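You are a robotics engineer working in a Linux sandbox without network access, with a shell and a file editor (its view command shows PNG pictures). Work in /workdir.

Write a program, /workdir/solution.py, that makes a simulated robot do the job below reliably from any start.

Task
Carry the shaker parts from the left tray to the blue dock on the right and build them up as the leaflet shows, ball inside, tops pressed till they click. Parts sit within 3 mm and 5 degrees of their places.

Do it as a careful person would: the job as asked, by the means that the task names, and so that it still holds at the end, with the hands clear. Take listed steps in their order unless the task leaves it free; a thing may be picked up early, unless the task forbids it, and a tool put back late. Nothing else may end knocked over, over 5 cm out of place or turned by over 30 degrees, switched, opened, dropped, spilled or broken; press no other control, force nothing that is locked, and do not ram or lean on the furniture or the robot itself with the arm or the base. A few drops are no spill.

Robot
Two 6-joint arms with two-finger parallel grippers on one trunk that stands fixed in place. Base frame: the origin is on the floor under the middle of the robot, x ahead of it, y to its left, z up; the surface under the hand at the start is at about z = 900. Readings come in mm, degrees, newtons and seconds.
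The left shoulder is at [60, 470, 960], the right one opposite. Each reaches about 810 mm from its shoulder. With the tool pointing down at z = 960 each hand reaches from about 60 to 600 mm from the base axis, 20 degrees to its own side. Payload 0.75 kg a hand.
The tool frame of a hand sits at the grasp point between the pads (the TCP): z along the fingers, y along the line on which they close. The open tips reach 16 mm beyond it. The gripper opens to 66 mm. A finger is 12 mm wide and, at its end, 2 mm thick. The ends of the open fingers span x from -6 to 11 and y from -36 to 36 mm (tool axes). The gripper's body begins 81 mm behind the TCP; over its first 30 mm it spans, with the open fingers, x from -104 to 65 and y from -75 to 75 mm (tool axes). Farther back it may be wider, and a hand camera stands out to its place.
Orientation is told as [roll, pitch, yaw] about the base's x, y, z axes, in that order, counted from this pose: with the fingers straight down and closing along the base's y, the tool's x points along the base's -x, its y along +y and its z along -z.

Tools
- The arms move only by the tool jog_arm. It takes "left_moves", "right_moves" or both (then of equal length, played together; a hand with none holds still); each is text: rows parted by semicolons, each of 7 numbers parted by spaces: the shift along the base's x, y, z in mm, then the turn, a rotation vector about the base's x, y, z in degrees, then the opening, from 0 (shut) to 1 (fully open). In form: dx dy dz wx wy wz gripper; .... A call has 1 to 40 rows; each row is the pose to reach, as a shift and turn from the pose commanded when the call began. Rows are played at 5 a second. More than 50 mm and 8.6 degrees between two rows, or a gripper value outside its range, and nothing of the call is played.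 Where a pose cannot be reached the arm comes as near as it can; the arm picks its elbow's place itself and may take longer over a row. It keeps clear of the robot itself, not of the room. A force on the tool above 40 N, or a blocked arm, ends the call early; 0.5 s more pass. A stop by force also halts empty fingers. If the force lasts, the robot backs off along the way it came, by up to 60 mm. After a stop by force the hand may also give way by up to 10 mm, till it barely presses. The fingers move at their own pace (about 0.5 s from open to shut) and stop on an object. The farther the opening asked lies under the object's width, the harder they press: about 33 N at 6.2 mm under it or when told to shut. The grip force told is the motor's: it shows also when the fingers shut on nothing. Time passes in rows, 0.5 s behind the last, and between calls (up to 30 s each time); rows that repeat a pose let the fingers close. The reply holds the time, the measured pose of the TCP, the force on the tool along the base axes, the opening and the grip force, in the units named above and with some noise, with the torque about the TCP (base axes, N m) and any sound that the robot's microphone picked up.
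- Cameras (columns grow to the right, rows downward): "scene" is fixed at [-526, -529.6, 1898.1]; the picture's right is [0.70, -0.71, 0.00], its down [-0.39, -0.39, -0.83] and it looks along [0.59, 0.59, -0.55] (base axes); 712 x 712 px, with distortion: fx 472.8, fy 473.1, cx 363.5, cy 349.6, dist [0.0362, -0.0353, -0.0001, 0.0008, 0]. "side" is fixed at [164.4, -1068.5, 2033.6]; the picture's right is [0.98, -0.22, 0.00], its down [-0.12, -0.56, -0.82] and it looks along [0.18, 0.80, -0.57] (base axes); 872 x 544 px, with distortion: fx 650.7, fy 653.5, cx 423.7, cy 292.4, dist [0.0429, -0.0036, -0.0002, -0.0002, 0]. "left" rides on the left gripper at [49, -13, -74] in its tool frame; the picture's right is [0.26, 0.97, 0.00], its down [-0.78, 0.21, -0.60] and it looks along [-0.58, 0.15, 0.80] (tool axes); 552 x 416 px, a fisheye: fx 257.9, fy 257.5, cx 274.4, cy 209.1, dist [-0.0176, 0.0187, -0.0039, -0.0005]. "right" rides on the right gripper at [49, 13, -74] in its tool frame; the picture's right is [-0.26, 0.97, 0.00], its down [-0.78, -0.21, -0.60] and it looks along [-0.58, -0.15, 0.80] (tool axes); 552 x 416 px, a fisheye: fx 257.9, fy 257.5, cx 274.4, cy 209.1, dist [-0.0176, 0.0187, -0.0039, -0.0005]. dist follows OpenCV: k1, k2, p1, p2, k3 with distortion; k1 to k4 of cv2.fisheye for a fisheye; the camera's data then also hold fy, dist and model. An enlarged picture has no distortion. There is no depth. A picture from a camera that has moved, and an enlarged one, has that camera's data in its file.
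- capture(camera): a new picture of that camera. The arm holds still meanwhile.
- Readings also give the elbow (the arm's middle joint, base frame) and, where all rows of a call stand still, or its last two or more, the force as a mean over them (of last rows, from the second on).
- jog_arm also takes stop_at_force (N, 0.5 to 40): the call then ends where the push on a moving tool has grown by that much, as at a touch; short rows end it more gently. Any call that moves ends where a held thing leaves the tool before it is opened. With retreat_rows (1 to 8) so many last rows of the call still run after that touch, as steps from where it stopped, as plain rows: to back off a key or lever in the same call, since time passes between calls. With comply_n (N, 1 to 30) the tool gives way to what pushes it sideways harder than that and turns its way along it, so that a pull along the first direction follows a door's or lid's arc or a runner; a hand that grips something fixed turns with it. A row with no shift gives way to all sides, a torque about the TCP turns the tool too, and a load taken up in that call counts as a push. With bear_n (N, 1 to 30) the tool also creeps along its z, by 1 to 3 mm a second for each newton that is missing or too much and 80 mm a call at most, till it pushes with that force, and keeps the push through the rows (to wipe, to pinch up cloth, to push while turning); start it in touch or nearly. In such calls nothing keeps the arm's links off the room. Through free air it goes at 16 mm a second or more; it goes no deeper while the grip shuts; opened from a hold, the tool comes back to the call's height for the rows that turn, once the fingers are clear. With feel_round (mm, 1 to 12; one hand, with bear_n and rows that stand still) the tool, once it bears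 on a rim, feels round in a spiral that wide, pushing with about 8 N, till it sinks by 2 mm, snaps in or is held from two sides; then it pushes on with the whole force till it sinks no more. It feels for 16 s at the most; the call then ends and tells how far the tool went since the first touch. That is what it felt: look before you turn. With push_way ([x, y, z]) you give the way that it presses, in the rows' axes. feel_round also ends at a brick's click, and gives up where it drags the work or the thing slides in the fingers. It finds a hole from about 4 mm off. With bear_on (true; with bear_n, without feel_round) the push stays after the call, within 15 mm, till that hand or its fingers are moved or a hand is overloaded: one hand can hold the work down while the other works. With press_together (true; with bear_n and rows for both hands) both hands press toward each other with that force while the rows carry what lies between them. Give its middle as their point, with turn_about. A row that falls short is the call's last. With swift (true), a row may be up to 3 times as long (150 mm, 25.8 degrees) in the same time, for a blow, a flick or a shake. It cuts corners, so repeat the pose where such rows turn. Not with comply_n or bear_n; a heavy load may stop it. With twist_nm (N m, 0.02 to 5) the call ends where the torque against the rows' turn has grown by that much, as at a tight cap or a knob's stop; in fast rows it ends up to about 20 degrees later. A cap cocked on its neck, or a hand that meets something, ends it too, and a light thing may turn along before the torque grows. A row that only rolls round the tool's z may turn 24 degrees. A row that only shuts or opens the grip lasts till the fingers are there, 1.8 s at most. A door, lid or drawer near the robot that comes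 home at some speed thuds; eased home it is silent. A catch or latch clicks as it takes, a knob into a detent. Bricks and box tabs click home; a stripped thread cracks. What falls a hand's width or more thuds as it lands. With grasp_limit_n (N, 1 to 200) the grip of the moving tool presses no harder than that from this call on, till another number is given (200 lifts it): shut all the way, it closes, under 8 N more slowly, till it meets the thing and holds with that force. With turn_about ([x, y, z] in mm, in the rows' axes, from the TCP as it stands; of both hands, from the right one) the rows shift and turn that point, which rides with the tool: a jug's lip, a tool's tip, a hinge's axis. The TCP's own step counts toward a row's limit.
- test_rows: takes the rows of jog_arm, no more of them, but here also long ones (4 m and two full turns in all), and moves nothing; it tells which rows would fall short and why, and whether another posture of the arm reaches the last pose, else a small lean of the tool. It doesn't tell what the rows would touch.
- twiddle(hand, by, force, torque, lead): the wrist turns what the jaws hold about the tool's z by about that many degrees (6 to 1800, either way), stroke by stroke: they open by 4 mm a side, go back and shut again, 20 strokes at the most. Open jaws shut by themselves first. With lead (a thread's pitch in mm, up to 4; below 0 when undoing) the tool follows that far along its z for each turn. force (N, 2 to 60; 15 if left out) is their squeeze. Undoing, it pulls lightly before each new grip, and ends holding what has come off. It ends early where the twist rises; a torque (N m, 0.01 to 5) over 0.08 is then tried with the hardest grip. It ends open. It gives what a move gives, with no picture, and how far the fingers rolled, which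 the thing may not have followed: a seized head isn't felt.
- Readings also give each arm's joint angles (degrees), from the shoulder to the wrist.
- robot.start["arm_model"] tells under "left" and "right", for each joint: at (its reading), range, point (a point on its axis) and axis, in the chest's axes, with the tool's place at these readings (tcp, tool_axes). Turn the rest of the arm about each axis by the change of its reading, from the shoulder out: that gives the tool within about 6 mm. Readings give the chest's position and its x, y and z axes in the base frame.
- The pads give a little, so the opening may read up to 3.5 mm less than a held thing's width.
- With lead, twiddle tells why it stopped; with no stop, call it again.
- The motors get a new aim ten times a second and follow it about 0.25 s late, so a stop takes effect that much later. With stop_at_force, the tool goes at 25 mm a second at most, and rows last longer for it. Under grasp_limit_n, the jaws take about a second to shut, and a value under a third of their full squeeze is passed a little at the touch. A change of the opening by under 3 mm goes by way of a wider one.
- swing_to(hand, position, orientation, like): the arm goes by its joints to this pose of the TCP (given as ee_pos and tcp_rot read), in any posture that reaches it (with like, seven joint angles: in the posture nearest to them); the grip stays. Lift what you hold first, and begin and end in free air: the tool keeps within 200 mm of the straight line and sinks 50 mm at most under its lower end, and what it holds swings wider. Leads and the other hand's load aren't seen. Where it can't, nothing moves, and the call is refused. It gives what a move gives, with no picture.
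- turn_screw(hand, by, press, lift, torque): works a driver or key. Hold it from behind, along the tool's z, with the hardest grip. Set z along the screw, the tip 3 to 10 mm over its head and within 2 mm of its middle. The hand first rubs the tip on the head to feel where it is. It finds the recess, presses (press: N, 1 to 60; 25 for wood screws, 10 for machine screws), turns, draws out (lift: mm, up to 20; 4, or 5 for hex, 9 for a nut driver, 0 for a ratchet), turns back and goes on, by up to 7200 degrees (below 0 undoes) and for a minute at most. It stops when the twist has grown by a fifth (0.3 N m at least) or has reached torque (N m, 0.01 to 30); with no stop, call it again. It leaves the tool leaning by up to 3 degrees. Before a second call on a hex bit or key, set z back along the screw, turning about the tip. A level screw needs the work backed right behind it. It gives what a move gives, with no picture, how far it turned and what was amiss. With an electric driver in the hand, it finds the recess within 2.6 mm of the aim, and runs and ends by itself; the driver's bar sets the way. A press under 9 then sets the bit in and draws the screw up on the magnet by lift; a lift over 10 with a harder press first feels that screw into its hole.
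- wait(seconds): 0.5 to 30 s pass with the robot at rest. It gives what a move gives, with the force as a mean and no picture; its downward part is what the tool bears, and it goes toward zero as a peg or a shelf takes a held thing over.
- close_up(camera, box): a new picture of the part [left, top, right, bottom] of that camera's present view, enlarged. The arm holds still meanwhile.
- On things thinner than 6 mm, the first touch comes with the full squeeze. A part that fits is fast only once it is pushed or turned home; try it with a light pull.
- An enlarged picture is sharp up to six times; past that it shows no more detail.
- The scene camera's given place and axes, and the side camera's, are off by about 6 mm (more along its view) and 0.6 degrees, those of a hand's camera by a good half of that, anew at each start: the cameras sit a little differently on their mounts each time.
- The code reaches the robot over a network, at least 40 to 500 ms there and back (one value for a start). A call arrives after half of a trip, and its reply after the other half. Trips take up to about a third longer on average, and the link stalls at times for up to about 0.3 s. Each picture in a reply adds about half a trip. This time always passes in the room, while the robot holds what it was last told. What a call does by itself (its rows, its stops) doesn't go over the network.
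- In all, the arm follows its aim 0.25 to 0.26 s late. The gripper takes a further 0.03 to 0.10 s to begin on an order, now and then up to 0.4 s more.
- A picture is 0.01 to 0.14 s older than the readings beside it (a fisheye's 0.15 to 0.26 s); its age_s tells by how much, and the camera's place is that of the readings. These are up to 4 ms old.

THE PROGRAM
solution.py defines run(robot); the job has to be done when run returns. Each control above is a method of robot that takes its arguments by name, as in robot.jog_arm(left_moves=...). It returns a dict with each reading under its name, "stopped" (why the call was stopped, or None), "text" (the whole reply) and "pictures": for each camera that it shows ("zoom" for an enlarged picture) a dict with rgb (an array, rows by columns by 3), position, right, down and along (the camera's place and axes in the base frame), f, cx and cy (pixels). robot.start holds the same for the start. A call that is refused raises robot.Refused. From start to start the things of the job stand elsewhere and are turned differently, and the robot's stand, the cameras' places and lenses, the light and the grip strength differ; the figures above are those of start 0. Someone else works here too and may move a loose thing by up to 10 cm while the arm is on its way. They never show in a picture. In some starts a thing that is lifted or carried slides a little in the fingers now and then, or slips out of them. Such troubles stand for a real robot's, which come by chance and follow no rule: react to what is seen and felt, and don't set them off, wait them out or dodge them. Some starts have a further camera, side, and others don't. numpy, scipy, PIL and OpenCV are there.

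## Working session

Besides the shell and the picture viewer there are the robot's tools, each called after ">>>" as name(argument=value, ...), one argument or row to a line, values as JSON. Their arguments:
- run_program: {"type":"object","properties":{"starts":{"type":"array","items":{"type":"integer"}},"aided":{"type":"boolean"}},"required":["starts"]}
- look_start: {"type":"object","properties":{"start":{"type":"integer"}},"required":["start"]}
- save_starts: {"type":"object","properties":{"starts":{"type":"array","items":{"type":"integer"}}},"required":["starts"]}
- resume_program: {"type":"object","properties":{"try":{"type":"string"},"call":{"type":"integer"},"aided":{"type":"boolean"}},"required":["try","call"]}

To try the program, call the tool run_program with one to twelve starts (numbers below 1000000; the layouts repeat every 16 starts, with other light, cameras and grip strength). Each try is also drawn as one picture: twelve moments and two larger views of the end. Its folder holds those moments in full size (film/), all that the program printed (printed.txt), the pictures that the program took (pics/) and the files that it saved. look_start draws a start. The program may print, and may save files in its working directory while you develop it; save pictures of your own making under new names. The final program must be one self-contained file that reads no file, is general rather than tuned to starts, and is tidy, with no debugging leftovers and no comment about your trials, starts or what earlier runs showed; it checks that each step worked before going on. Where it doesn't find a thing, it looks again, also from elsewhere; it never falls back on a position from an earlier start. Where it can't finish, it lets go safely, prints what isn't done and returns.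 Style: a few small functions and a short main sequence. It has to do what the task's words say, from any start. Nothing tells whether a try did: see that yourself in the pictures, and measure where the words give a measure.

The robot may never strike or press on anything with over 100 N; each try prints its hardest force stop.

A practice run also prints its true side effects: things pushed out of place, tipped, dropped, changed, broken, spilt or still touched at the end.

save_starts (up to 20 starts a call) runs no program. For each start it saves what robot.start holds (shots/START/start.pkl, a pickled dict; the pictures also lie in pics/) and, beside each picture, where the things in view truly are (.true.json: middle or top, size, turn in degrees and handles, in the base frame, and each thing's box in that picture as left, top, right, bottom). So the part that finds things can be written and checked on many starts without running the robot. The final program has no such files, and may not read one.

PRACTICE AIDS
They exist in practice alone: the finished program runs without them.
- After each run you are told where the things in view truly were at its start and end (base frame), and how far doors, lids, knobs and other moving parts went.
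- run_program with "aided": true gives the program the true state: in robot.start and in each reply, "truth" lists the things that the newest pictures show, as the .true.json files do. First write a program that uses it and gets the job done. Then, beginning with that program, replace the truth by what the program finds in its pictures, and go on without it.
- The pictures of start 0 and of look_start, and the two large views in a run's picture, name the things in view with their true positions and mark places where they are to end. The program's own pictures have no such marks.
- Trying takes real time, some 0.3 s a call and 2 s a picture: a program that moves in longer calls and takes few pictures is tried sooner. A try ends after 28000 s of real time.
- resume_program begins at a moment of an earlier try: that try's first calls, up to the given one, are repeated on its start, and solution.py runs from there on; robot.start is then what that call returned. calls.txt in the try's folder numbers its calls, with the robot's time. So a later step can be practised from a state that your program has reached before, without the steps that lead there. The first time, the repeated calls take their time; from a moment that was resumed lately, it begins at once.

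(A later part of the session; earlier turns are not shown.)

View /workdir/v/a.png

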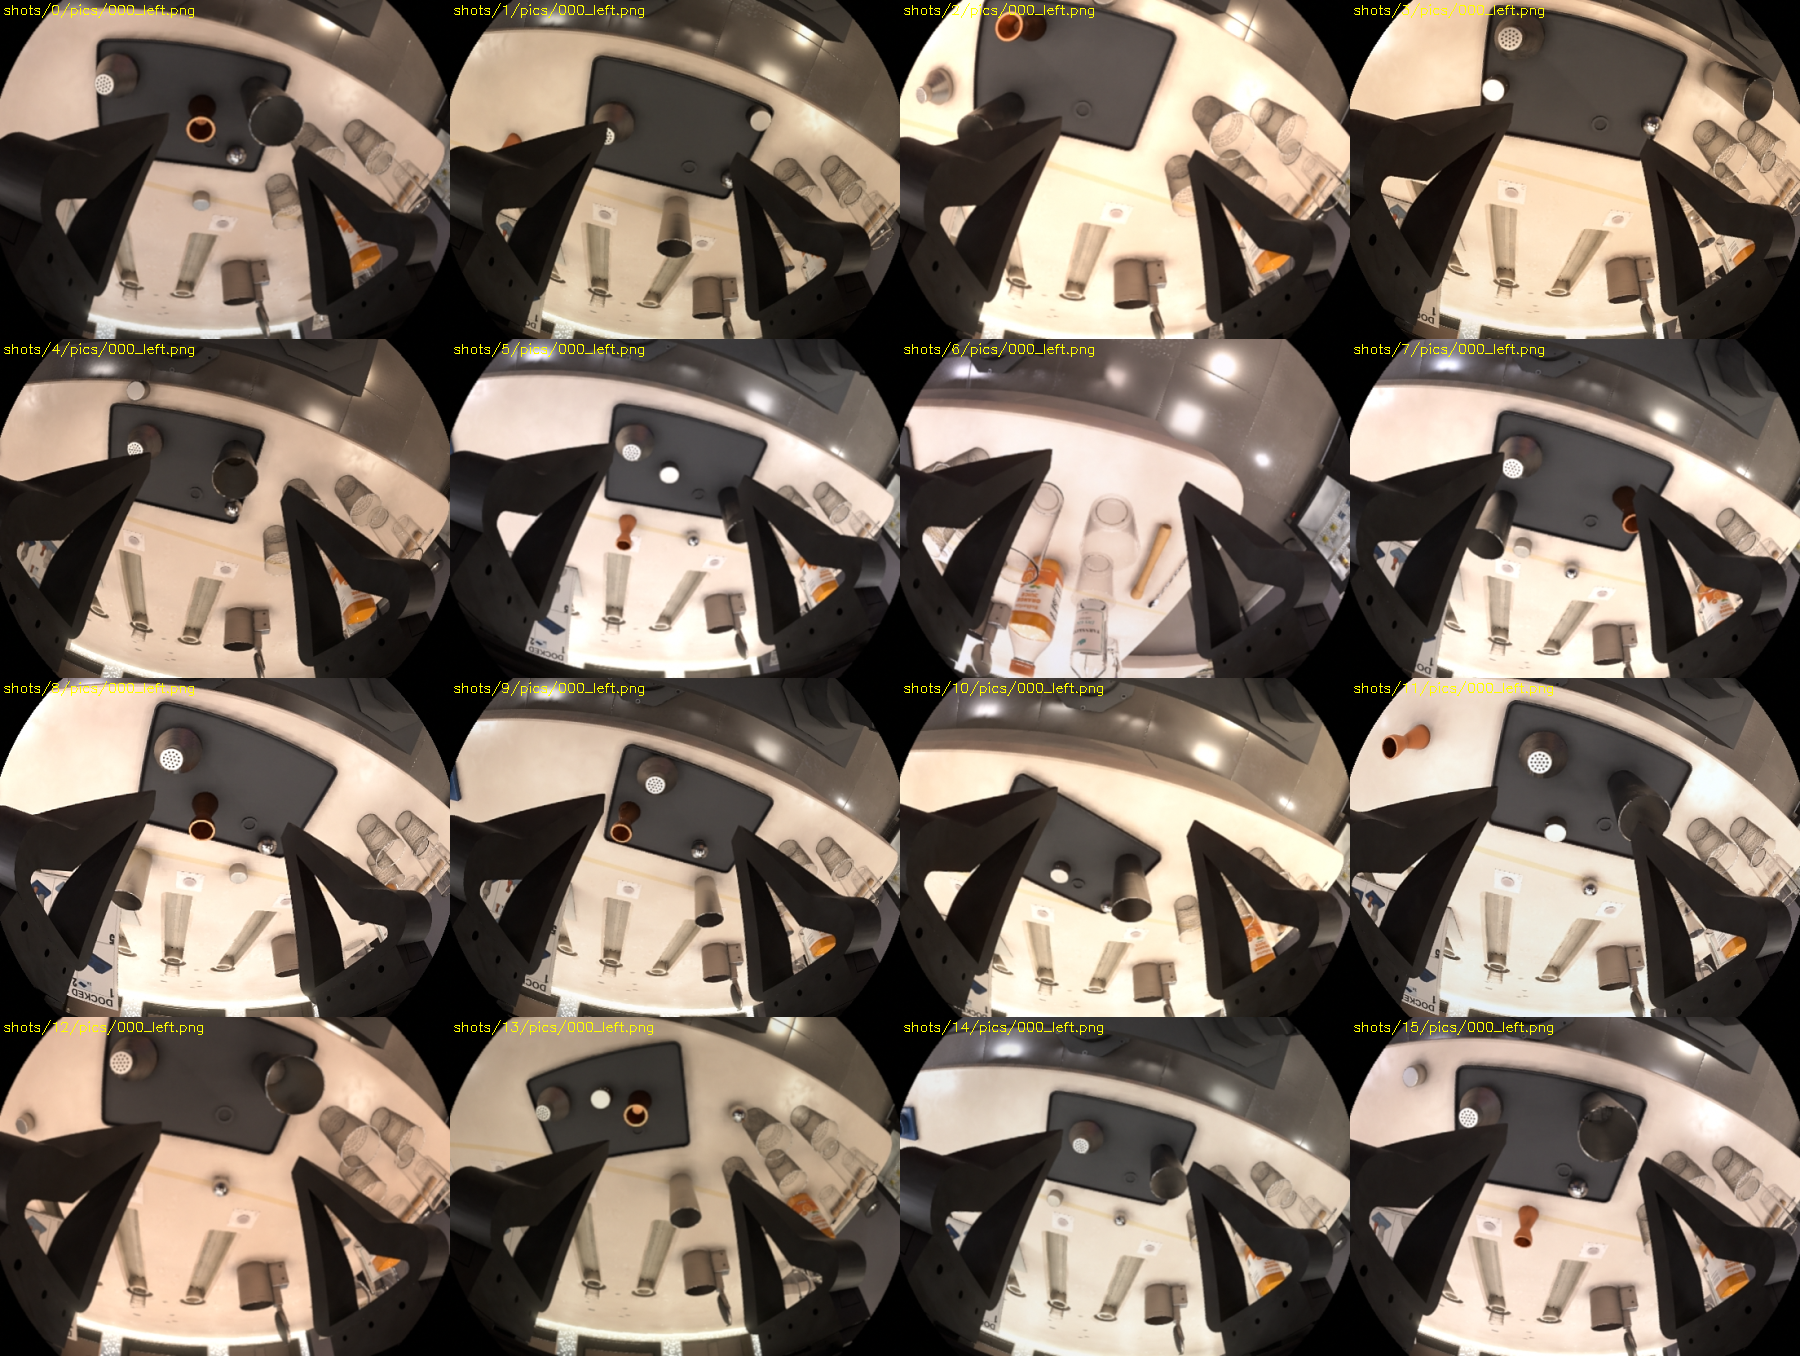

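View /workdir/v/b.png

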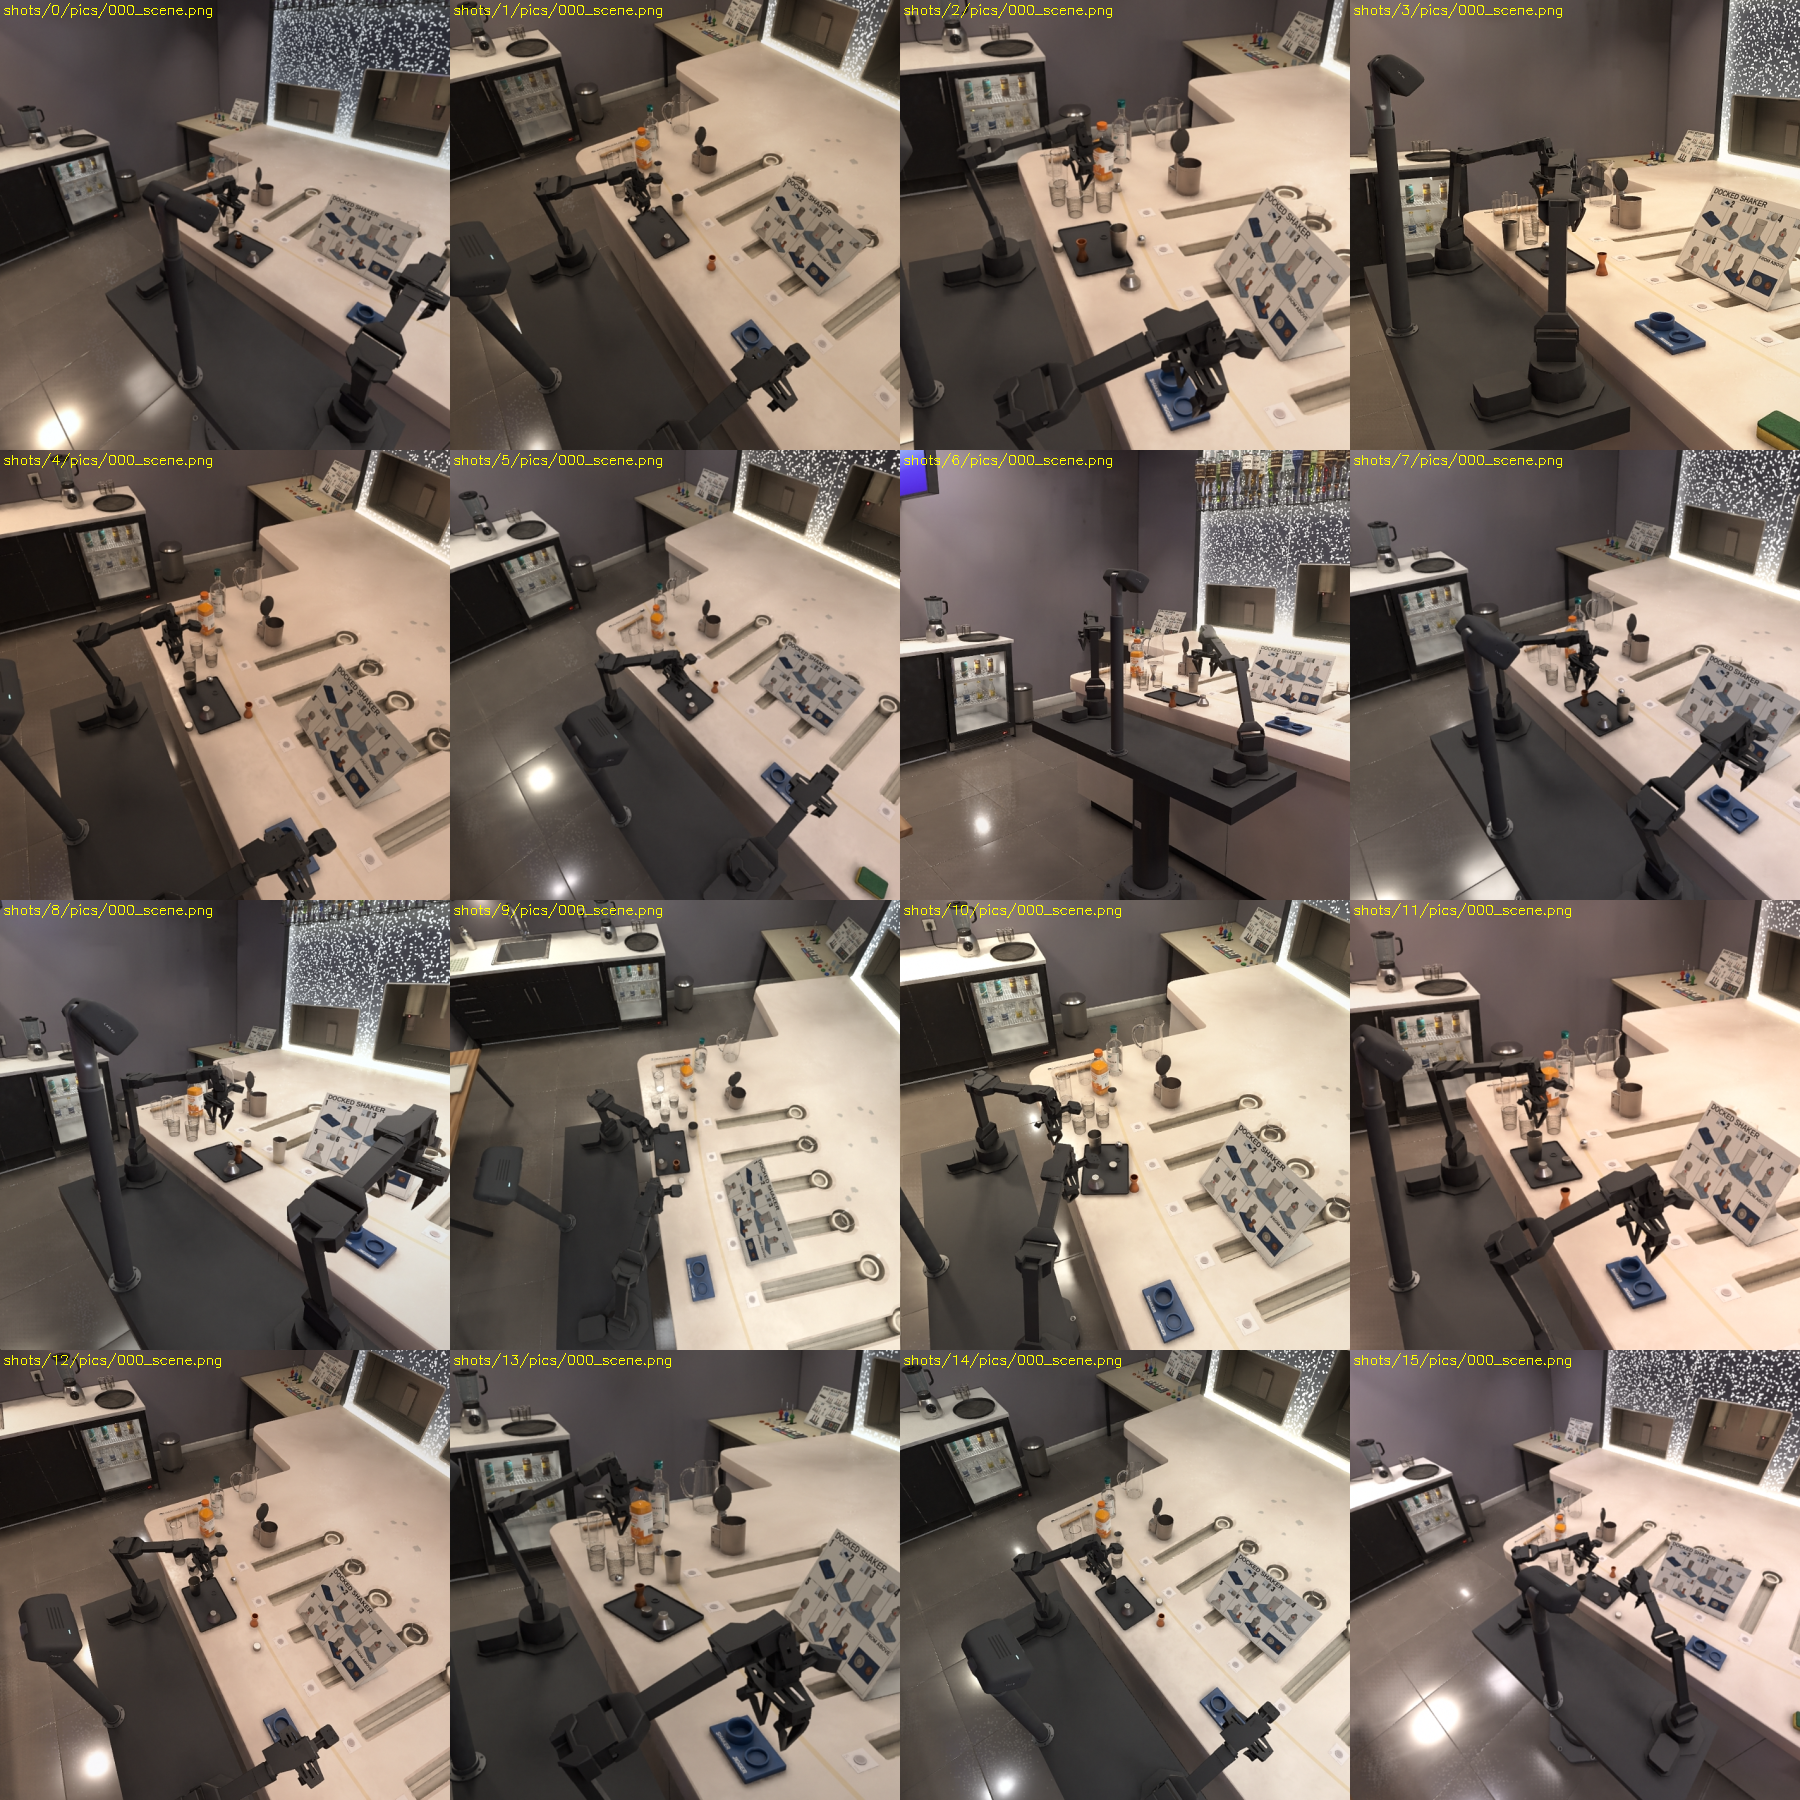

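```bash
cd /workdir; cat > solution.py <<'E'
import numpy as np, time, pickle
from scipy.spatial.transform import Rotation as Rot
def run(robot):
    t=time.time()
    r=robot.jog_arm(right_moves="20 20 0 0 0 0 1;40 40 0 0 0 0 1;60 60 -20 0 0 0 1; 80 80 -40 0 0 0 1;100 100 -60 0 0 0 1")
    print(r['text'],list(r['pictures']),time.time()-t); t=time.time()
    r=robot.wait(seconds=1)
    print(r['text'],list(r['pictures']),time.time()-t); t=time.time()
    r=robot.capture(camera='right')
    print(r['text'],list(r['pictures']),time.time()-t,{k:v for k,v in r['pictures']['right'].items() if k!='rgb'}); t=time.time()
    for d in [(1,0,0)]*6+[(-1,0,0)]*8+[(0,1,0)]*6+[(0,-1,0)]*8+[(0,0,1)]*6+[(0,0,-1)]*8:
        r=robot.jog_arm(right_moves="%g %g %g 0 0 0 1"%d)
        print(d,r['clock'],r['right_ee_pos'],r['right_tcp_rot'],r['right_ft_force'],r['right_joint angles'],round(time.time()-t,2)); t=time.time()
    r=robot.test_rows(right_moves="0 400 -100 0 0 0 1;0 500 -100 0 0 0 1; 0 600 -100 0 0 0 1")
    print({k:v for k,v in r.items() if k!='truth'})
    r=robot.swing_to(hand='right',position=[380,-20,1050],orientation=[0,0,45])
    print(r['text'],time.time()-t)
    import cv2,scipy,os
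    print(cv2.__version__,scipy.__version__,np.__version__,os.cpu_count(),os.getcwd())
E
python -c "import cv2,scipy,numpy;print(cv2.__version__,scipy.__version__,numpy.__version__)"; python -c "import matplotlib"; ls $(python -c "import numpy,os;print(os.path.dirname(os.path.dirname(numpy.__file__)))")
```

```text
4.12.0 1.16.1 2.3.5
OpenGL
PIL
__pycache__
absl
absl_py-2.2.2.dist-info
etils
etils-1.12.0.dist-info
fsspec
fsspec-2024.12.0.dist-info
glfw
glfw-2.10.0.dist-info
importlib_resources
importlib_resources-6.4.4.dist-info
mujoco
mujoco-3.10.0.dist-info
mujoco.libs
numpy
numpy-2.3.5.dist-info
numpy.libs
pillow-12.3.0.dist-info
pillow.libs
pyopengl-3.1.10.dist-info
scipy
scipy-1.16.1.dist-info
scipy.libs
typing_extensions-4.15.0.dist-info
typing_extensions.py
zipp
zipp-3.21.0.dist-infoTraceback (most recent call last):
  File "<string>", line 1, in <module>
    import matplotlib
ModuleNotFoundError: No module named 'matplotlib'
```

>>> run_program(
  starts=[0],
  aided=true,
)

```text
start 0: the program crashed; ended at 53 s after 47 calls; force stops 0; side effects: none; picture: runs/003_start0/film.png
truly, at the start (base frame, mm): shaker tin middle [351.0, 403.0, 957.0], turned -86.0 degrees; chilling ball middle [452.0, 402.0, 920.0], turned -67.0 degrees; copper jigger middle [394.0, 336.0, 939.0], turned 103.0 degrees; strainer top middle [365.0, 209.0, 930.0], turned -6.0 degrees; shaker cap middle [574.0, 373.0, 911.0], turned 25.0 degrees; drying tray middle [402.0, 311.0, 906.0], turned -86.0 degrees; plastic cup middle [400.0, 510.0, 944.0], turned -90.0 degrees; shaker dock middle [420.0, -370.0, 920.0], turned -90.0 degrees; plastic cup middle [510.0, 510.0, 944.0], turned 10.0 degrees; plastic cup middle [360.0, 610.0, 944.0], turned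 60.0 degrees; plastic cup middle [470.0, 600.0, 944.0], turned -40.0 degrees; lane two send button middle [621.0, 202.0, 902.0], slid to -0.0 (shut 0.0, open 2.0); lane one send button middle [650.0, 437.0, 902.0], slid to -0.0 (shut 0.0, open 2.0); lane five send button middle [629.0, -494.0, 902.0], slid to -0.0 (shut 0.0, open 2.0); sponge middle [370.0, -810.0, 916.0]; jigger middle [600.0, 630.0, 944.0], turned -90.0 degrees
truly, at the end (base frame, mm): shaker tin middle [351.0, 403.0, 957.0], turned -86.0 degrees; chilling ball middle [452.0, 402.0, 920.0], turned -67.0 degrees; copper jigger middle [394.0, 336.0, 939.0], turned 103.0 degrees; strainer top middle [365.0, 209.0, 930.0], turned -6.0 degrees; shaker cap middle [574.0, 373.0, 911.0], turned 25.0 degrees; shaker dock middle [420.0, -370.0, 920.0], turned -90.0 degrees; drying tray middle [402.0, 311.0, 906.0], turned -86.0 degrees; plastic cup middle [400.0, 510.0, 944.0], turned -90.0 degrees; plastic cup middle [510.0, 510.0, 944.0], turned 10.0 degrees; lane four send button middle [611.0, -261.0, 902.0], slid to -0.0 (shut 0.0, open 2.0); plastic cup middle [360.0, 610.0, 944.0], turned 60.0 degrees; lane five send button middle [629.0, -494.0, 902.0], slid to -0.0 (shut 0.0, open 2.0); plastic cup middle [470.0, 600.0, 944.0], turned -40.0 degrees; lane two send button middle [621.0, 202.0, 902.0], slid to -0.0 (shut 0.0, open 2.0); lane one send button middle [650.0, 437.0, 902.0], slid to -0.0 (shut 0.0, open 2.0); leaflet middle [739.0, -137.0, 1033.0], turned -93.0 degrees
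truly, parts that move: lane two send button slides from 0 (shut) to 2 (open) mm: -0 at the start, -0 to -0 on the way, -0 at the end; lane one send button slides from 0 (shut) to 2 (open) mm: -0 at the start, -0 to -0 on the way, -0 at the end; lane five send button slides from 0 (shut) to 2 (open) mm: -0 at the start, -0 to -0 on the way, -0 at the end; lane four send button slides from 0 (shut) to 2 (open) mm: -0 at the start, -0 to -0 on the way, -0 at the end
.0] [-0.6, 1.3, -0.2] [0.5, 0.6, -1.0] [16.5, 0.2, 0.0, 83.6, -0.1, 97.6, 16.6] 0.59
(0, 0, 1) 39.2 [399.8, -370.3, 1092.3] [-0.6, 1.3, -0.2] [0.0, -0.3, -2.8] [16.5, 0.2, 0.0, 83.6, -0.1, 97.6, 16.6] 0.6
(0, 0, 1) 40.3 [398.8, -370.8, 1092.9] [-0.6, 1.5, -0.2] [-1.6, 0.4, -4.4] [16.4, 0.2, 0.0, 83.5, -0.1, 97.9, 16.5] 1.05
(0, 0, 1) 41.4 [398.7, -371.0, 1094.4] [-0.6, 1.5, -0.2] [-2.2, -0.8, -5.1] [16.4, 0.2, 0.0, 83.2, -0.1, 98.2, 16.5] 0.6
(0, 0, 1) 42.5 [398.8, -370.8, 1097.4] [-0.6, 1.4, -0.2] [-3.1, -0.8, -4.1] [16.4, 0.2, 0.0, 82.7, -0.1, 98.6, 16.5] 0.61
(0, 0, -1) 43.6 [398.9, -370.8, 1097.8] [-0.6, 1.3, -0.2] [-2.9, -0.5, -3.9] [16.4, 0.2, 0.0, 82.7, -0.1, 98.6, 16.5] 0.63
(0, 0, -1) 44.8 [399.2, -370.8, 1097.9] [-0.5, 1.2, -0.2] [2.1, 0.7, 0.9] [16.4, 0.2, 0.0, 82.7, -0.1, 98.5, 16.5] 0.64
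(0, 0, -1) 45.9 [399.7, -370.6, 1097.8] [-0.5, 1.0, -0.2] [2.9, 0.6, 3.2] [16.4, 0.1, 0.0, 82.7, -0.1, 98.4, 16.5] 1.13
(0, 0, -1) 47.0 [400.3, -370.9, 1096.7] [-0.4, 1.0, -0.2] [4.3, 2.2, 3.2] [16.3, 0.1, 0.0, 82.8, -0.1, 98.1, 16.4] 0.72
(0, 0, -1) 48.1 [400.4, -371.0, 1095.7] [-0.5, 1.0, -0.2] [4.4, 1.1, 3.4] [16.3, 0.1, 0.0, 83.1, -0.1, 97.9, 16.4] 0.7
(0, 0, -1) 49.3 [400.3, -371.1, 1094.2] [-0.4, 1.0, -0.2] [5.4, 2.0, 4.2] [16.3, 0.1, 0.0, 83.4, -0.1, 97.6, 16.4] 0.76
(0, 0, -1) 50.4 [400.2, -371.1, 1093.7] [-0.5, 1.0, -0.2] [4.2, 1.9, 2.4] [16.3, 0.1, 0.0, 83.5, -0.1, 97.6, 16.4] 0.65
(0, 0, -1) 51.5 [400.3, -371.1, 1092.4] [-0.5, 1.0, -0.2] [5.0, 2.2, 3.0] [16.3, 0.1, 0.0, 83.8, -0.1, 97.2, 16.4] 1.13
{'stopped': None, 'text': 'right hand would fall short: row 1, 2, 3 (row 1: the arm is stretched; short by 64.0 mm and 0.0 degrees; no clear posture reaches the last pose from here)', 'right hand would fall short': 'row 1, 2, 3 (row 1: the arm is stretched; short by 64.0 mm and 0.0 degrees; no clear posture reaches the last pose from here)', 'pictures': {}}
Traceback (most recent call last):
  File "solution.py", line 16, in run
    r=robot.swing_to(hand='right',position=[380,-20,1050],orientation=[0,0,45])
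Refused: it found no way there; nothing moved
```

```bash
cd /workdir; cat $(ls -d runs/* | tail -1)/printed.txt; ls $(ls -d runs/* | tail -1)/pics
```

```text
clock: 1.8
left_ee_pos: [329.6, 337.5, 1116.4]
left_tcp_rot: [0.2, 0.5, -0.1]
left_ft_force: [2.0, -0.3, 2.4]
left_ft_torque: [0.02, 0.1, -0.02]
left_width: 66.1
left_gripper_force: 0.1
left_joint angles: [26.2, -10.0, 0.0, 90.3, 0.1, 100.2, 26.1]
left_elbow: [63.4, 468.6, 1264.1]
right_ee_pos: [394.9, -374.8, 1096.9]
right_tcp_rot: [-0.4, 0.8, -0.1]
right_ft_force: [-4.8, -1.5, -3.5]
right_ft_torque: [-0.08, 0.1, 0.02]
right_width: 66.2
right_gripper_force: 0.0
right_joint angles: [15.9, -1.1, 0.0, 84.4, -0.1, 97.7, 16.0]
right_elbow: [111.4, -457.4, 1260.8]
right joints allow a turn about the tool's z of: [150.0, -190.0]
chest position: [-0.3, 0.1, 960.0]
chest axes: [[1.0, 0.0, 0.0], [0.0, 1.0, 0.0], [0.0, 0.0, 1.0]] [] 1.2229673862457275
clock: 3.7
left_ee_pos: [329.6, 337.5, 1116.3]
left_tcp_rot: [0.2, 0.5, -0.1]
left_ft_force: [2.1, -1.1, 1.8]
left_mean force: [1.5, -0.55, 1.58]
left_ft_torque: [0.02, 0.07, 0.01]
left_width: 66.1
left_gripper_force: 0.1
left_joint angles: [26.2, -10.0, 0.0, 90.3, 0.1, 100.2, 26.1]
left_elbow: [63.4, 468.6, 1264.1]
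right_ee_pos: [396.0, -373.9, 1096.7]
right_tcp_rot: [-0.4, 0.7, -0.1]
right_ft_force: [-5.4, -0.5, -3.4]
right_mean force: [-4.98, -1.62, -3.0]
right_ft_torque: [-0.06, 0.14, 0.02]
right_width: 66.2
right_gripper_force: 0.0
right_joint angles: [16.1, -1.0, 0.0, 84.3, -0.1, 97.5, 16.1]
right_elbow: [114.3, -455.9, 1261.5]
chest position: [-0.3, 0.1, 960.0]
chest axes: [[1.0, 0.0, 0.0], [0.0, 1.0, 0.0], [0.0, 0.0, 1.0]] [] 1.0663647651672363
taken ['right'] 1.4499409198760986 {'position': array([ 348.4, -360.3, 1170.8]), 'right': array([ 0.2569,  0.9664, -0.0091]), 'down': array([ 0.7818, -0.2023,  0.5899]), 'along': array([ 0.5682, -0.1587, -0.8074]), 'f': 257.9, 'cx': 274.4, 'cy': 209.1, 'fy': 257.5, 'dist': array([-0.0176,  0.0187, -0.0039, -0.0005]), 'model': 'fisheye', 'age_s': 0.215}
(1, 0, 0) 5.4 [396.9, -373.5, 1095.6] [-0.4, 0.8, -0.1] [-6.3, -2.0, -4.1] [16.1, -0.7, 0.0, 84.1, -0.1, 97.5, 16.1] 0.72
(1, 0, 0) 6.6 [398.4, -373.1, 1095.6] [-0.4, 0.8, -0.1] [-5.6, -2.8, -3.6] [16.1, -0.5, 0.0, 83.8, -0.1, 97.5, 16.1] 1.12
(1, 0, 0) 7.7 [400.2, -372.4, 1095.3] [-0.4, 0.7, -0.1] [-6.3, -2.2, -3.5] [16.1, -0.1, 0.0, 83.4, -0.1, 97.5, 16.1] 0.62
(1, 0, 0) 8.8 [401.8, -371.8, 1095.4] [-0.4, 0.7, -0.1] [-5.8, -2.2, -4.8] [16.1, 0.2, 0.0, 83.1, -0.1, 97.5, 16.1] 0.64
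(1, 0, 0) 9.9 [403.0, -371.5, 1095.5] [-0.3, 0.6, -0.1] [-5.9, -1.8, -4.4] [16.1, 0.3, 0.0, 82.9, -0.1, 97.6, 16.1] 0.64
(1, 0, 0) 11.1 [403.8, -371.1, 1095.6] [-0.3, 0.6, -0.1] [-6.1, -1.9, -4.4] [16.1, 0.5, 0.0, 82.6, -0.1, 97.6, 16.1] 0.72
(-1, 0, 0) 12.2 [404.0, -371.0, 1095.8] [-0.3, 0.6, -0.1] [-4.5, -2.3, -2.4] [16.1, 0.5, 0.0, 82.6, -0.1, 97.6, 16.2] 1.16
(-1, 0, 0) 13.3 [404.0, -370.6, 1095.9] [-0.3, 0.5, -0.1] [-2.5, -0.5, -1.8] [16.2, 0.5, 0.0, 82.6, -0.1, 97.6, 16.2] 0.59
(-1, 0, 0) 14.4 [404.0, -370.6, 1095.9] [-0.3, 0.5, -0.1] [-1.8, -1.5, -2.2] [16.2, 0.5, 0.0, 82.5, -0.1, 97.6, 16.2] 0.63
(-1, 0, 0) 15.6 [403.8, -370.4, 1095.9] [-0.3, 0.5, -0.1] [3.0, 0.4, 2.5] [16.3, 0.5, 0.0, 82.6, -0.1, 97.6, 16.3] 0.65
(-1, 0, 0) 16.7 [403.6, -370.4, 1095.7] [-0.3, 0.6, -0.1] [3.0, 0.1, 2.9] [16.3, 0.5, 0.0, 82.6, -0.1, 97.6, 16.3] 0.64
(-1, 0, 0) 17.8 [402.5, -370.0, 1093.8] [-0.4, 0.9, -0.1] [4.7, 0.1, 3.5] [16.4, 0.5, 0.0, 83.0, -0.1, 97.5, 16.4] 1.52
(-1, 0, 0) 18.9 [401.9, -369.6, 1093.2] [-0.5, 1.0, -0.1] [5.6, 1.6, 3.5] [16.5, 0.5, 0.0, 83.1, -0.1, 97.5, 16.5] 0.66
(-1, 0, 0) 20.1 [401.3, -369.4, 1092.3] [-0.5, 1.1, -0.1] [5.7, 1.7, 3.5] [16.5, 0.5, 0.0, 83.3, -0.1, 97.5, 16.6] 0.66
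(0, 1, 0) 21.2 [401.1, -368.6, 1092.1] [-0.5, 1.2, -0.1] [5.0, 1.2, 2.3] [16.6, 0.5, 0.0, 83.3, -0.1, 97.5, 16.7] 0.63
(0, 1, 0) 22.3 [400.7, -367.7, 1092.3] [-0.5, 1.2, -0.1] [4.2, 0.6, 1.5] [16.8, 0.4, 0.0, 83.4, -0.1, 97.5, 16.9] 0.65
(0, 1, 0) 23.4 [400.6, -367.3, 1092.3] [-0.5, 1.2, -0.1] [2.6, 0.4, 0.6] [16.9, 0.4, 0.0, 83.4, -0.1, 97.5, 16.9] 1.16
(0, 1, 0) 24.6 [399.9, -365.8, 1092.5] [-0.5, 1.2, -0.1] [3.7, 0.5, 1.1] [17.1, 0.4, 0.0, 83.4, -0.1, 97.5, 17.1] 0.67
(0, 1, 0) 25.7 [399.6, -365.2, 1092.3] [-0.5, 1.1, -0.1] [2.3, 0.7, 1.0] [17.2, 0.4, 0.0, 83.4, -0.1, 97.5, 17.2] 0.77
(0, 1, 0) 26.8 [399.5, -364.8, 1092.4] [-0.5, 1.1, -0.1] [2.0, 0.6, 0.7] [17.3, 0.4, 0.0, 83.4, -0.1, 97.5, 17.3] 0.65
(0, -1, 0) 27.9 [399.4, -364.7, 1092.4] [-0.5, 1.1, -0.1] [3.4, 0.4, 1.7] [17.3, 0.4, 0.0, 83.4, -0.1, 97.5, 17.3] 0.64
(0, -1, 0) 29.0 [399.3, -364.7, 1092.4] [-0.5, 1.1, -0.1] [3.8, 1.8, 2.2] [17.3, 0.4, 0.0, 83.4, -0.1, 97.5, 17.3] 1.17
(0, -1, 0) 30.2 [399.7, -365.9, 1092.3] [-0.5, 1.1, -0.1] [3.1, 2.0, 2.0] [17.1, 0.3, 0.0, 83.5, -0.1, 97.5, 17.2] 0.63
(0, -1, 0) 31.3 [399.7, -366.2, 1092.3] [-0.5, 1.1, -0.1] [2.0, 0.6, 0.8] [17.1, 0.3, 0.0, 83.5, -0.1, 97.5, 17.2] 0.61
(0, -1, 0) 32.4 [400.0, -367.4, 1092.4] [-0.5, 1.1, -0.2] [4.6, 0.5, 3.9] [16.9, 0.3, 0.0, 83.5, -0.1, 97.5, 17.0] 0.59
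(0, -1, 0) 33.5 [400.0, -368.2, 1092.3] [-0.5, 1.1, -0.2] [4.6, 1.6, 2.0] [16.8, 0.3, 0.0, 83.5, -0.1, 97.5, 16.9] 0.6
(0, -1, 0) 34.7 [400.3, -368.8, 1092.3] [-0.5, 1.1, -0.2] [5.4, 2.3, 3.4] [16.6, 0.3, 0.0, 83.6, -0.1, 97.4, 16.7] 1.04
(0, -1, 0) 35.8 [400.5, -369.6, 1092.1] [-0.5, 1.1, -0.2] [5.2, 1.7, 1.6] [16.5, 0.3, 0.0, 83.6, -0.1, 97.4, 16.6] 0.61
(0, 0, 1) 36.9 [400.4, -369.7, 1092.1] [-0.5, 1.1, -0.2] [3.6, 1.1, 0.1] [16.5, 0.2, 0.0, 83.6, -0.1, 97.4, 16.6] 0.59
(0, 0, 1) 38.0 [399.8, -370.0, 1092.0] [-0.6, 1.3, -0.2] [0.5, 0.6, -1.0] [16.5, 0.2, 0.0, 83.6, -0.1, 97.6, 16.6] 0.59
(0, 0, 1) 39.2 [399.8, -370.3, 1092.3] [-0.6, 1.3, -0.2] [0.0, -0.3, -2.8] [16.5, 0.2, 0.0, 83.6, -0.1, 97.6, 16.6] 0.6
(0, 0, 1) 40.3 [398.8, -370.8, 1092.9] [-0.6, 1.5, -0.2] [-1.6, 0.4, -4.4] [16.4, 0.2, 0.0, 83.5, -0.1, 97.9, 16.5] 1.05
(0, 0, 1) 41.4 [398.7, -371.0, 1094.4] [-0.6, 1.5, -0.2] [-2.2, -0.8, -5.1] [16.4, 0.2, 0.0, 83.2, -0.1, 98.2, 16.5] 0.6
(0, 0, 1) 42.5 [398.8, -370.8, 1097.4] [-0.6, 1.4, -0.2] [-3.1, -0.8, -4.1] [16.4, 0.2, 0.0, 82.7, -0.1, 98.6, 16.5] 0.61
(0, 0, -1) 43.6 [398.9, -370.8, 1097.8] [-0.6, 1.3, -0.2] [-2.9, -0.5, -3.9] [16.4, 0.2, 0.0, 82.7, -0.1, 98.6, 16.5] 0.63
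(0, 0, -1) 44.8 [399.2, -370.8, 1097.9] [-0.5, 1.2, -0.2] [2.1, 0.7, 0.9] [16.4, 0.2, 0.0, 82.7, -0.1, 98.5, 16.5] 0.64
(0, 0, -1) 45.9 [399.7, -370.6, 1097.8] [-0.5, 1.0, -0.2] [2.9, 0.6, 3.2] [16.4, 0.1, 0.0, 82.7, -0.1, 98.4, 16.5] 1.13
(0, 0, -1) 47.0 [400.3, -370.9, 1096.7] [-0.4, 1.0, -0.2] [4.3, 2.2, 3.2] [16.3, 0.1, 0.0, 82.8, -0.1, 98.1, 16.4] 0.72
(0, 0, -1) 48.1 [400.4, -371.0, 1095.7] [-0.5, 1.0, -0.2] [4.4, 1.1, 3.4] [16.3, 0.1, 0.0, 83.1, -0.1, 97.9, 16.4] 0.7
(0, 0, -1) 49.3 [400.3, -371.1, 1094.2] [-0.4, 1.0, -0.2] [5.4, 2.0, 4.2] [16.3, 0.1, 0.0, 83.4, -0.1, 97.6, 16.4] 0.76
(0, 0, -1) 50.4 [400.2, -371.1, 1093.7] [-0.5, 1.0, -0.2] [4.2, 1.9, 2.4] [16.3, 0.1, 0.0, 83.5, -0.1, 97.6, 16.4] 0.65
(0, 0, -1) 51.5 [400.3, -371.1, 1092.4] [-0.5, 1.0, -0.2] [5.0, 2.2, 3.0] [16.3, 0.1, 0.0, 83.8, -0.1, 97.2, 16.4] 1.13
{'stopped': None, 'text': 'right hand would fall short: row 1, 2, 3 (row 1: the arm is stretched; short by 64.0 mm and 0.0 degrees; no clear posture reaches the last pose from here)', 'right hand would fall short': 'row 1, 2, 3 (row 1: the arm is stretched; short by 64.0 mm and 0.0 degrees; no clear posture reaches the last pose from here)', 'pictures': {}}
Traceback (most recent call last):
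  File "solution.py", line 16, in run
    r=robot.swing_to(hand='right',position=[380,-20,1050],orientation=[0,0,45])
Refused: it found no way there; nothing moved
000_left.json
000_left.png
000_right.json
000_right.png
000_scene.json
000_scene.png
000_side.json
000_side.png
003_right.json
003_right.png
```

```bash
cd /workdir; mkdir -p dev; cat > dev/base.py <<'E'
import numpy as np, cv2, pickle, time
from scipy.spatial.transform import Rotation as Rot
R0=np.diag([-1.,1,-1])
def rv(v): return Rot.from_rotvec(np.asarray(v,float),degrees=True).as_matrix()
def logr(R): return Rot.from_matrix(R).as_rotvec(degrees=True)
def att(h,t): return rv([0,0,h])@rv([0,-t,0])@R0
def axes(p): return np.array([p['right'],p['down'],p['along']]).T
def proj_c(p,X):
    X=np.atleast_2d(X)
    if p.get('model')=='fisheye':
        r=np.hypot(X[:,0],X[:,1])+1e-9; th=np.arctan2(r,X[:,2]); k=p['dist']
        s=th*(1+k[0]*th**2+k[1]*th**4+k[2]*th**6+k[3]*th**8)/r
        xy=X[:,:2]*s[:,None]
    else:
        xy=X[:,:2]/X[:,2:]
        if p.get('model')=='radial':
            r2=(xy**2).sum(1,keepdims=True);k=p['dist']; xy=xy*(1+k[0]*r2+k[1]*r2**2)
    return xy*[p['f'],p.get('fy',p['f'])]+[p['cx'],p['cy']]
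class Arm:
    def __init__(s,robot,side):
        s.robot,s.side=robot,side; s.take(robot.start); s.cp,s.cR=s.p.copy(),s.R.copy()
        s.cam=robot.start['pictures'][side]
        s.cam_p=s.R.T@(s.cam['position']-s.p); s.cam_R=s.R.T@axes(s.cam); s.g=1
    def take(s,r):
        s.r=r; s.p=np.array(r[s.side+'_ee_pos']); s.R=Rot.from_euler('xyz',r[s.side+'_tcp_rot'],degrees=True).as_matrix()@R0
    def go(s,p,R,g=None,hold=2,step=30,**kw):
        if g is not None: s.g=g
        d=np.array(p)-s.cp; w=logr(R@s.cR.T)
        n=int(max(np.linalg.norm(d)/step,np.linalg.norm(w)/8))+1
        rows=[np.r_[d*k/n,w*k/n,s.g] for k in list(range(1,n+1))+[n]*hold]
        r=s.robot.jog_arm(**{s.side+'_moves':';'.join(' '.join('%.3f'%x for x in row) for row in rows)},**kw)
        s.cp,s.cR=np.array(p,float),R; s.take(r)
        if r['stopped']: print('STOP',r['stopped'])
        return r
    def zoom(s,X,rad):
        c=s.cam_R.T@(s.R.T@(np.array(X)-s.p)-s.cam_p)
        u=proj_c(s.cam,c)[0]; h=s.cam['f']*np.arcsin(min(.9,rad/np.linalg.norm(c)))
        H,W=s.cam['rgb'].shape[:2]
        box=[int(max(0,u[0]-h)),int(max(0,u[1]-h)),int(min(W,u[0]+h)),int(min(H,u[1]+h))]
        return s.robot.close_up(camera=s.side,box=box)['pictures']['zoom']
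LOG=[]
def log(a,pic,**kw):
    LOG.append(dict(side=a.side,p=a.p,R=a.R,cp=a.cp,cR=a.cR,q=a.r[a.side+'_joint angles'],w=a.r[a.side+'_width'],F=a.r[a.side+'_ft_force'],pic=pic,**kw))
def save(robot): pickle.dump(dict(log=LOG,start=robot.start),open('log.pkl','wb'))
E
cat > dev/exp1.py <<'E'
def run(robot):
    T={t['name']:t for t in robot.start['truth']}
    a=Arm(robot,'right'); D=np.array(T['shaker dock']['centre'])
    h0=np.degrees(np.arctan2(D[1]+470,D[0]-60))
    def view(h,t,dist,off=(0,0,0)):
        R=att(h0+h,t)
        d=np.array([0.05,0,1.]); d/=np.linalg.norm(d)
        return D-R@(a.cam_p+dist*d)+off,R
    try:
        for h,t,dist in [(0,0,260),(0,0,200),(0,0,330),(45,0,260),(90,0,260),(135,0,260),(-45,0,260),(-90,0,260),(-135,0,260),(0,20,260),(30,20,260),(-30,20,260),(60,25,260),(-60,25,260),(0,-15,260),(0,-25,230),(60,-25,260),(-60,-25,260)]:
            p,R=view(h,t,dist); a.go(p,R,hold=4)
            log(a,a.zoom(D,115),tag=(h,t,dist))
        p,R=view(0,0,240)
        for off in [(20,0,0),(-20,0,0),(0,20,0),(0,-20,0),(0,0,20),(0,0,-20)]:
            a.go(p+off,R);a.go(p,R,hold=4); log(a,a.zoom(D,115),tag=('back',off))
        for off in [(5,0,0),(-5,0,0),(0,5,0),(0,-5,0),(0,0,5),(0,0,-5)]:
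            a.go(p,rv(off)@R);a.go(p,R,hold=4); log(a,a.zoom(D,115),tag=('backr',off))
        for g in (1,.75,.5,.25,0):
            a.go(p+[-30,-150,0],R,g=g,hold=5); log(a,robot.capture(camera='right')['pictures']['right'],tag=('g',g))
            log(a,robot.close_up(camera='right',box=[150,110,410,330])['pictures']['zoom'],tag=('gz',g))
    finally: save(robot)
E
cat dev/base.py dev/exp1.py > solution.py
```

```text
(no output)
```

>>> run_program(
  starts=[0,1,2],
  aided=true,
)

```text
start 0: the program ran to its end; ended at 142 s after 87 calls; force stops 0; side effects: none; picture: runs/004_start0/film.png
truly, at the start (base frame, mm): shaker tin middle [351.0, 403.0, 957.0], turned -86.0 degrees; chilling ball middle [452.0, 402.0, 920.0], turned -67.0 degrees; copper jigger middle [394.0, 336.0, 939.0], turned 103.0 degrees; strainer top middle [365.0, 209.0, 930.0], turned -6.0 degrees; shaker cap middle [574.0, 373.0, 911.0], turned 25.0 degrees; drying tray middle [402.0, 311.0, 906.0], turned -86.0 degrees; plastic cup middle [400.0, 510.0, 944.0], turned -90.0 degrees; shaker dock middle [420.0, -370.0, 920.0], turned -90.0 degrees; plastic cup middle [510.0, 510.0, 944.0], turned 10.0 degrees; plastic cup middle [360.0, 610.0, 944.0], turned 60.0 degrees; plastic cup middle [470.0, 600.0, 944.0], turned -40.0 degrees; lane two send button middle [621.0, 202.0, 902.0], slid to -0.0 (shut 0.0, open 2.0); lane one send button middle [650.0, 437.0, 902.0], slid to -0.0 (shut 0.0, open 2.0); lane five send button middle [629.0, -494.0, 902.0], slid to -0.0 (shut 0.0, open 2.0); sponge middle [370.0, -810.0, 916.0]; jigger middle [600.0, 630.0, 944.0], turned -90.0 degrees
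truly, at the end (base frame, mm): shaker tin middle [351.0, 403.0, 957.0], turned -86.0 degrees; chilling ball middle [452.0, 402.0, 920.0], turned -67.0 degrees; copper jigger middle [394.0, 336.0, 939.0], turned 103.0 degrees; strainer top middle [365.0, 209.0, 930.0], turned -6.0 degrees; shaker cap middle [574.0, 373.0, 911.0], turned 25.0 degrees; drying tray middle [402.0, 311.0, 906.0], turned -86.0 degrees; plastic cup middle [400.0, 510.0, 944.0], turned -90.0 degrees; shaker dock middle [420.0, -370.0, 920.0], turned -90.0 degrees; lane five send button middle [629.0, -494.0, 902.0], slid to -0.0 (shut 0.0, open 2.0); plastic cup middle [510.0, 510.0, 944.0], turned 10.0 degrees; plastic cup middle [360.0, 610.0, 944.0], turned 60.0 degrees; plastic cup middle [470.0, 600.0, 944.0], turned -40.0 degrees; sponge middle [370.0, -810.0, 916.0]; lane six send button middle [663.0, -727.0, 902.0], slid to -0.0 (shut 0.0, open 2.0); lane two send button middle [621.0, 202.0, 902.0], slid to -0.0 (shut 0.0, open 2.0); lane four send button middle [611.0, -261.0, 902.0], slid to -0.0 (shut 0.0, open 2.0)
truly, parts that move: lane two send button slides from 0 (shut) to 2 (open) mm: -0 at the start, -0 to -0 on the way, -0 at the end; lane one send button slides from 0 (shut) to 2 (open) mm: -0 at the start, -0 to -0 on the way, -0 at the end; lane five send button slides from 0 (shut) to 2 (open) mm: -0 at the start, -0 to -0 on the way, -0 at the end; lane four send button slides from 0 (shut) to 2 (open) mm: -0 at the start, -0 to -0 on the way, -0 at the end; lane three send button slides from 0 (shut) to 2 (open) mm: -0 at the start, -0 to -0 on the way, -0 at the end; lane six send button slides from 0 (shut) to 2 (open) mm: -0 at the start, -0 to -0 on the way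, -0 at the end

start 1: the program ran to its end; ended at 102 s after 87 calls; force stops 0; side effects: none; picture: runs/004_start1/film.png
truly, at the start (base frame, mm): shaker tin middle [588.0, 390.0, 953.0], turned 57.0 degrees; chilling ball middle [487.0, 454.0, 920.0], turned 18.0 degrees; copper jigger middle [537.0, 42.0, 935.0], turned 157.0 degrees; strainer top middle [447.0, 254.0, 930.0], turned -135.0 degrees; shaker cap middle [376.0, 454.0, 915.0], turned 140.0 degrees; drying tray middle [447.0, 341.0, 906.0], turned -90.0 degrees; plastic cup middle [450.0, 560.0, 944.0], turned -90.0 degrees; shaker dock middle [470.0, -320.0, 920.0], turned -90.0 degrees; plastic cup middle [560.0, 560.0, 944.0], turned 10.0 degrees; plastic cup middle [410.0, 660.0, 944.0], turned 60.0 degrees; lane two send button middle [671.0, 252.0, 902.0], slid to -0.0 (shut 0.0, open 2.0); sponge middle [420.0, -760.0, 916.0]; plastic cup middle [520.0, 650.0, 944.0], turned -40.0 degrees; lane one send button middle [700.0, 487.0, 902.0], slid to -0.0 (shut 0.0, open 2.0)
truly, at the end (base frame, mm): shaker tin middle [588.0, 390.0, 953.0], turned 57.0 degrees; chilling ball middle [487.0, 454.0, 920.0], turned 18.0 degrees; copper jigger middle [537.0, 42.0, 935.0], turned 157.0 degrees; strainer top middle [447.0, 254.0, 930.0], turned -135.0 degrees; shaker cap middle [376.0, 454.0, 915.0], turned 140.0 degrees; shaker dock middle [470.0, -320.0, 920.0], turned -90.0 degrees; drying tray middle [447.0, 341.0, 906.0], turned -90.0 degrees; plastic cup middle [450.0, 560.0, 944.0], turned -90.0 degrees; sponge middle [420.0, -760.0, 916.0]; plastic cup middle [560.0, 560.0, 944.0], turned 10.0 degrees; lane six send button middle [713.0, -677.0, 902.0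], slid to -0.0 (shut 0.0, open 2.0); lane four send button middle [661.0, -211.0, 902.0], slid to -0.0 (shut 0.0, open 2.0); plastic cup middle [410.0, 660.0, 944.0], turned 60.0 degrees; lane two send button middle [671.0, 252.0, 902.0], slid to -0.0 (shut 0.0, open 2.0); plastic cup middle [520.0, 650.0, 944.0], turned -40.0 degrees; lane one send button middle [700.0, 487.0, 902.0], slid to -0.0 (shut 0.0, open 2.0)
truly, parts that move: lane two send button slides from 0 (shut) to 2 (open) mm: -0 at the start, -0 to -0 on the way, -0 at the end; lane one send button slides from 0 (shut) to 2 (open) mm: -0 at the start, -0 to -0 on the way, -0 at the end; lane four send button slides from 0 (shut) to 2 (open) mm: -0 at the start, -0 to -0 on the way, -0 at the end; lane five send button slides from 0 (shut) to 2 (open) mm: -0 at the start, -0 to -0 on the way, -0 at the end; lane three send button slides from 0 (shut) to 2 (open) mm: -0 at the start, -0 to -0 on the way, -0 at the end; lane six send button slides from 0 (shut) to 2 (open) mm: -0 at the start, -0 to -0 on the way, -0 at the end

start 2: the program ran to its end; ended at 148 s after 87 calls; force stops 0; side effects: none; picture: runs/004_start2/film.png
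truly, at the start (base frame, mm): shaker tin middle [421.0, 320.0, 957.0], turned -156.0 degrees; chilling ball middle [514.0, 359.0, 916.0], turned 33.0 degrees; copper jigger middle [301.0, 334.0, 939.0], turned 41.0 degrees; strainer top middle [407.0, 167.0, 926.0], turned 40.0 degrees; shaker cap middle [240.0, 415.0, 911.0], turned -57.0 degrees; plastic cup middle [350.0, 610.0, 944.0], turned -90.0 degrees; drying tray middle [355.0, 385.0, 906.0], turned -90.0 degrees; plastic cup middle [460.0, 610.0, 944.0], turned 10.0 degrees; plastic cup middle [310.0, 710.0, 944.0], turned 60.0 degrees; plastic cup middle [420.0, 700.0, 944.0], turned -40.0 degrees; shaker dock middle [370.0, -270.0, 920.0], turned -90.0 degrees; sponge middle [320.0, -710.0, 916.0]; lane one send button middle [600.0, 537.0, 902.0], slid to -0.0 (shut 0.0, open 2.0); lane two send button middle [571.0, 302.0, 902.0], slid to -0.0 (shut 0.0, open 2.0); jigger middle [550.0, 730.0, 944.0], turned -90.0 degrees; lane five send button middle [579.0, -394.0, 902.0], slid to -0.0 (shut 0.0, open 2.0)
truly, at the end (base frame, mm): shaker tin middle [421.0, 320.0, 957.0], turned -156.0 degrees; chilling ball middle [514.0, 359.0, 916.0], turned 33.0 degrees; copper jigger middle [301.0, 334.0, 939.0], turned 41.0 degrees; strainer top middle [407.0, 167.0, 926.0], turned 40.0 degrees; shaker cap middle [240.0, 415.0, 911.0], turned -57.0 degrees; plastic cup middle [350.0, 610.0, 944.0], turned -90.0 degrees; drying tray middle [355.0, 385.0, 906.0], turned -90.0 degrees; shaker dock middle [370.0, -270.0, 920.0], turned -90.0 degrees; plastic cup middle [460.0, 610.0, 944.0], turned 10.0 degrees; lane five send button middle [579.0, -394.0, 902.0], slid to -0.0 (shut 0.0, open 2.0); plastic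 cup middle [310.0, 710.0, 944.0], turned 60.0 degrees; plastic cup middle [420.0, 700.0, 944.0], turned -40.0 degrees; lane one send button middle [600.0, 537.0, 902.0], slid to -0.0 (shut 0.0, open 2.0); lane two send button middle [571.0, 302.0, 902.0], slid to -0.0 (shut 0.0, open 2.0); sponge middle [320.0, -710.0, 916.0]; lane four send button middle [561.0, -161.0, 902.0], slid to -0.0 (shut 0.0, open 2.0)
truly, parts that move: lane one send button slides from 0 (shut) to 2 (open) mm: -0 at the start, -0 to -0 on the way, -0 at the end; lane two send button slides from 0 (shut) to 2 (open) mm: -0 at the start, -0 to -0 on the way, -0 at the end; lane five send button slides from 0 (shut) to 2 (open) mm: -0 at the start, -0 to -0 on the way, -0 at the end; lane four send button slides from 0 (shut) to 2 (open) mm: -0 at the start, -0 to -0 on the way, -0 at the end; lane three send button slides from 0 (shut) to 2 (open) mm: -0 at the start, -0 to -0 on the way, -0 at the end; lane six send button slides from 0 (shut) to 2 (open) mm: -0 at the start, -0 to -0 on the way, -0 at the end
```

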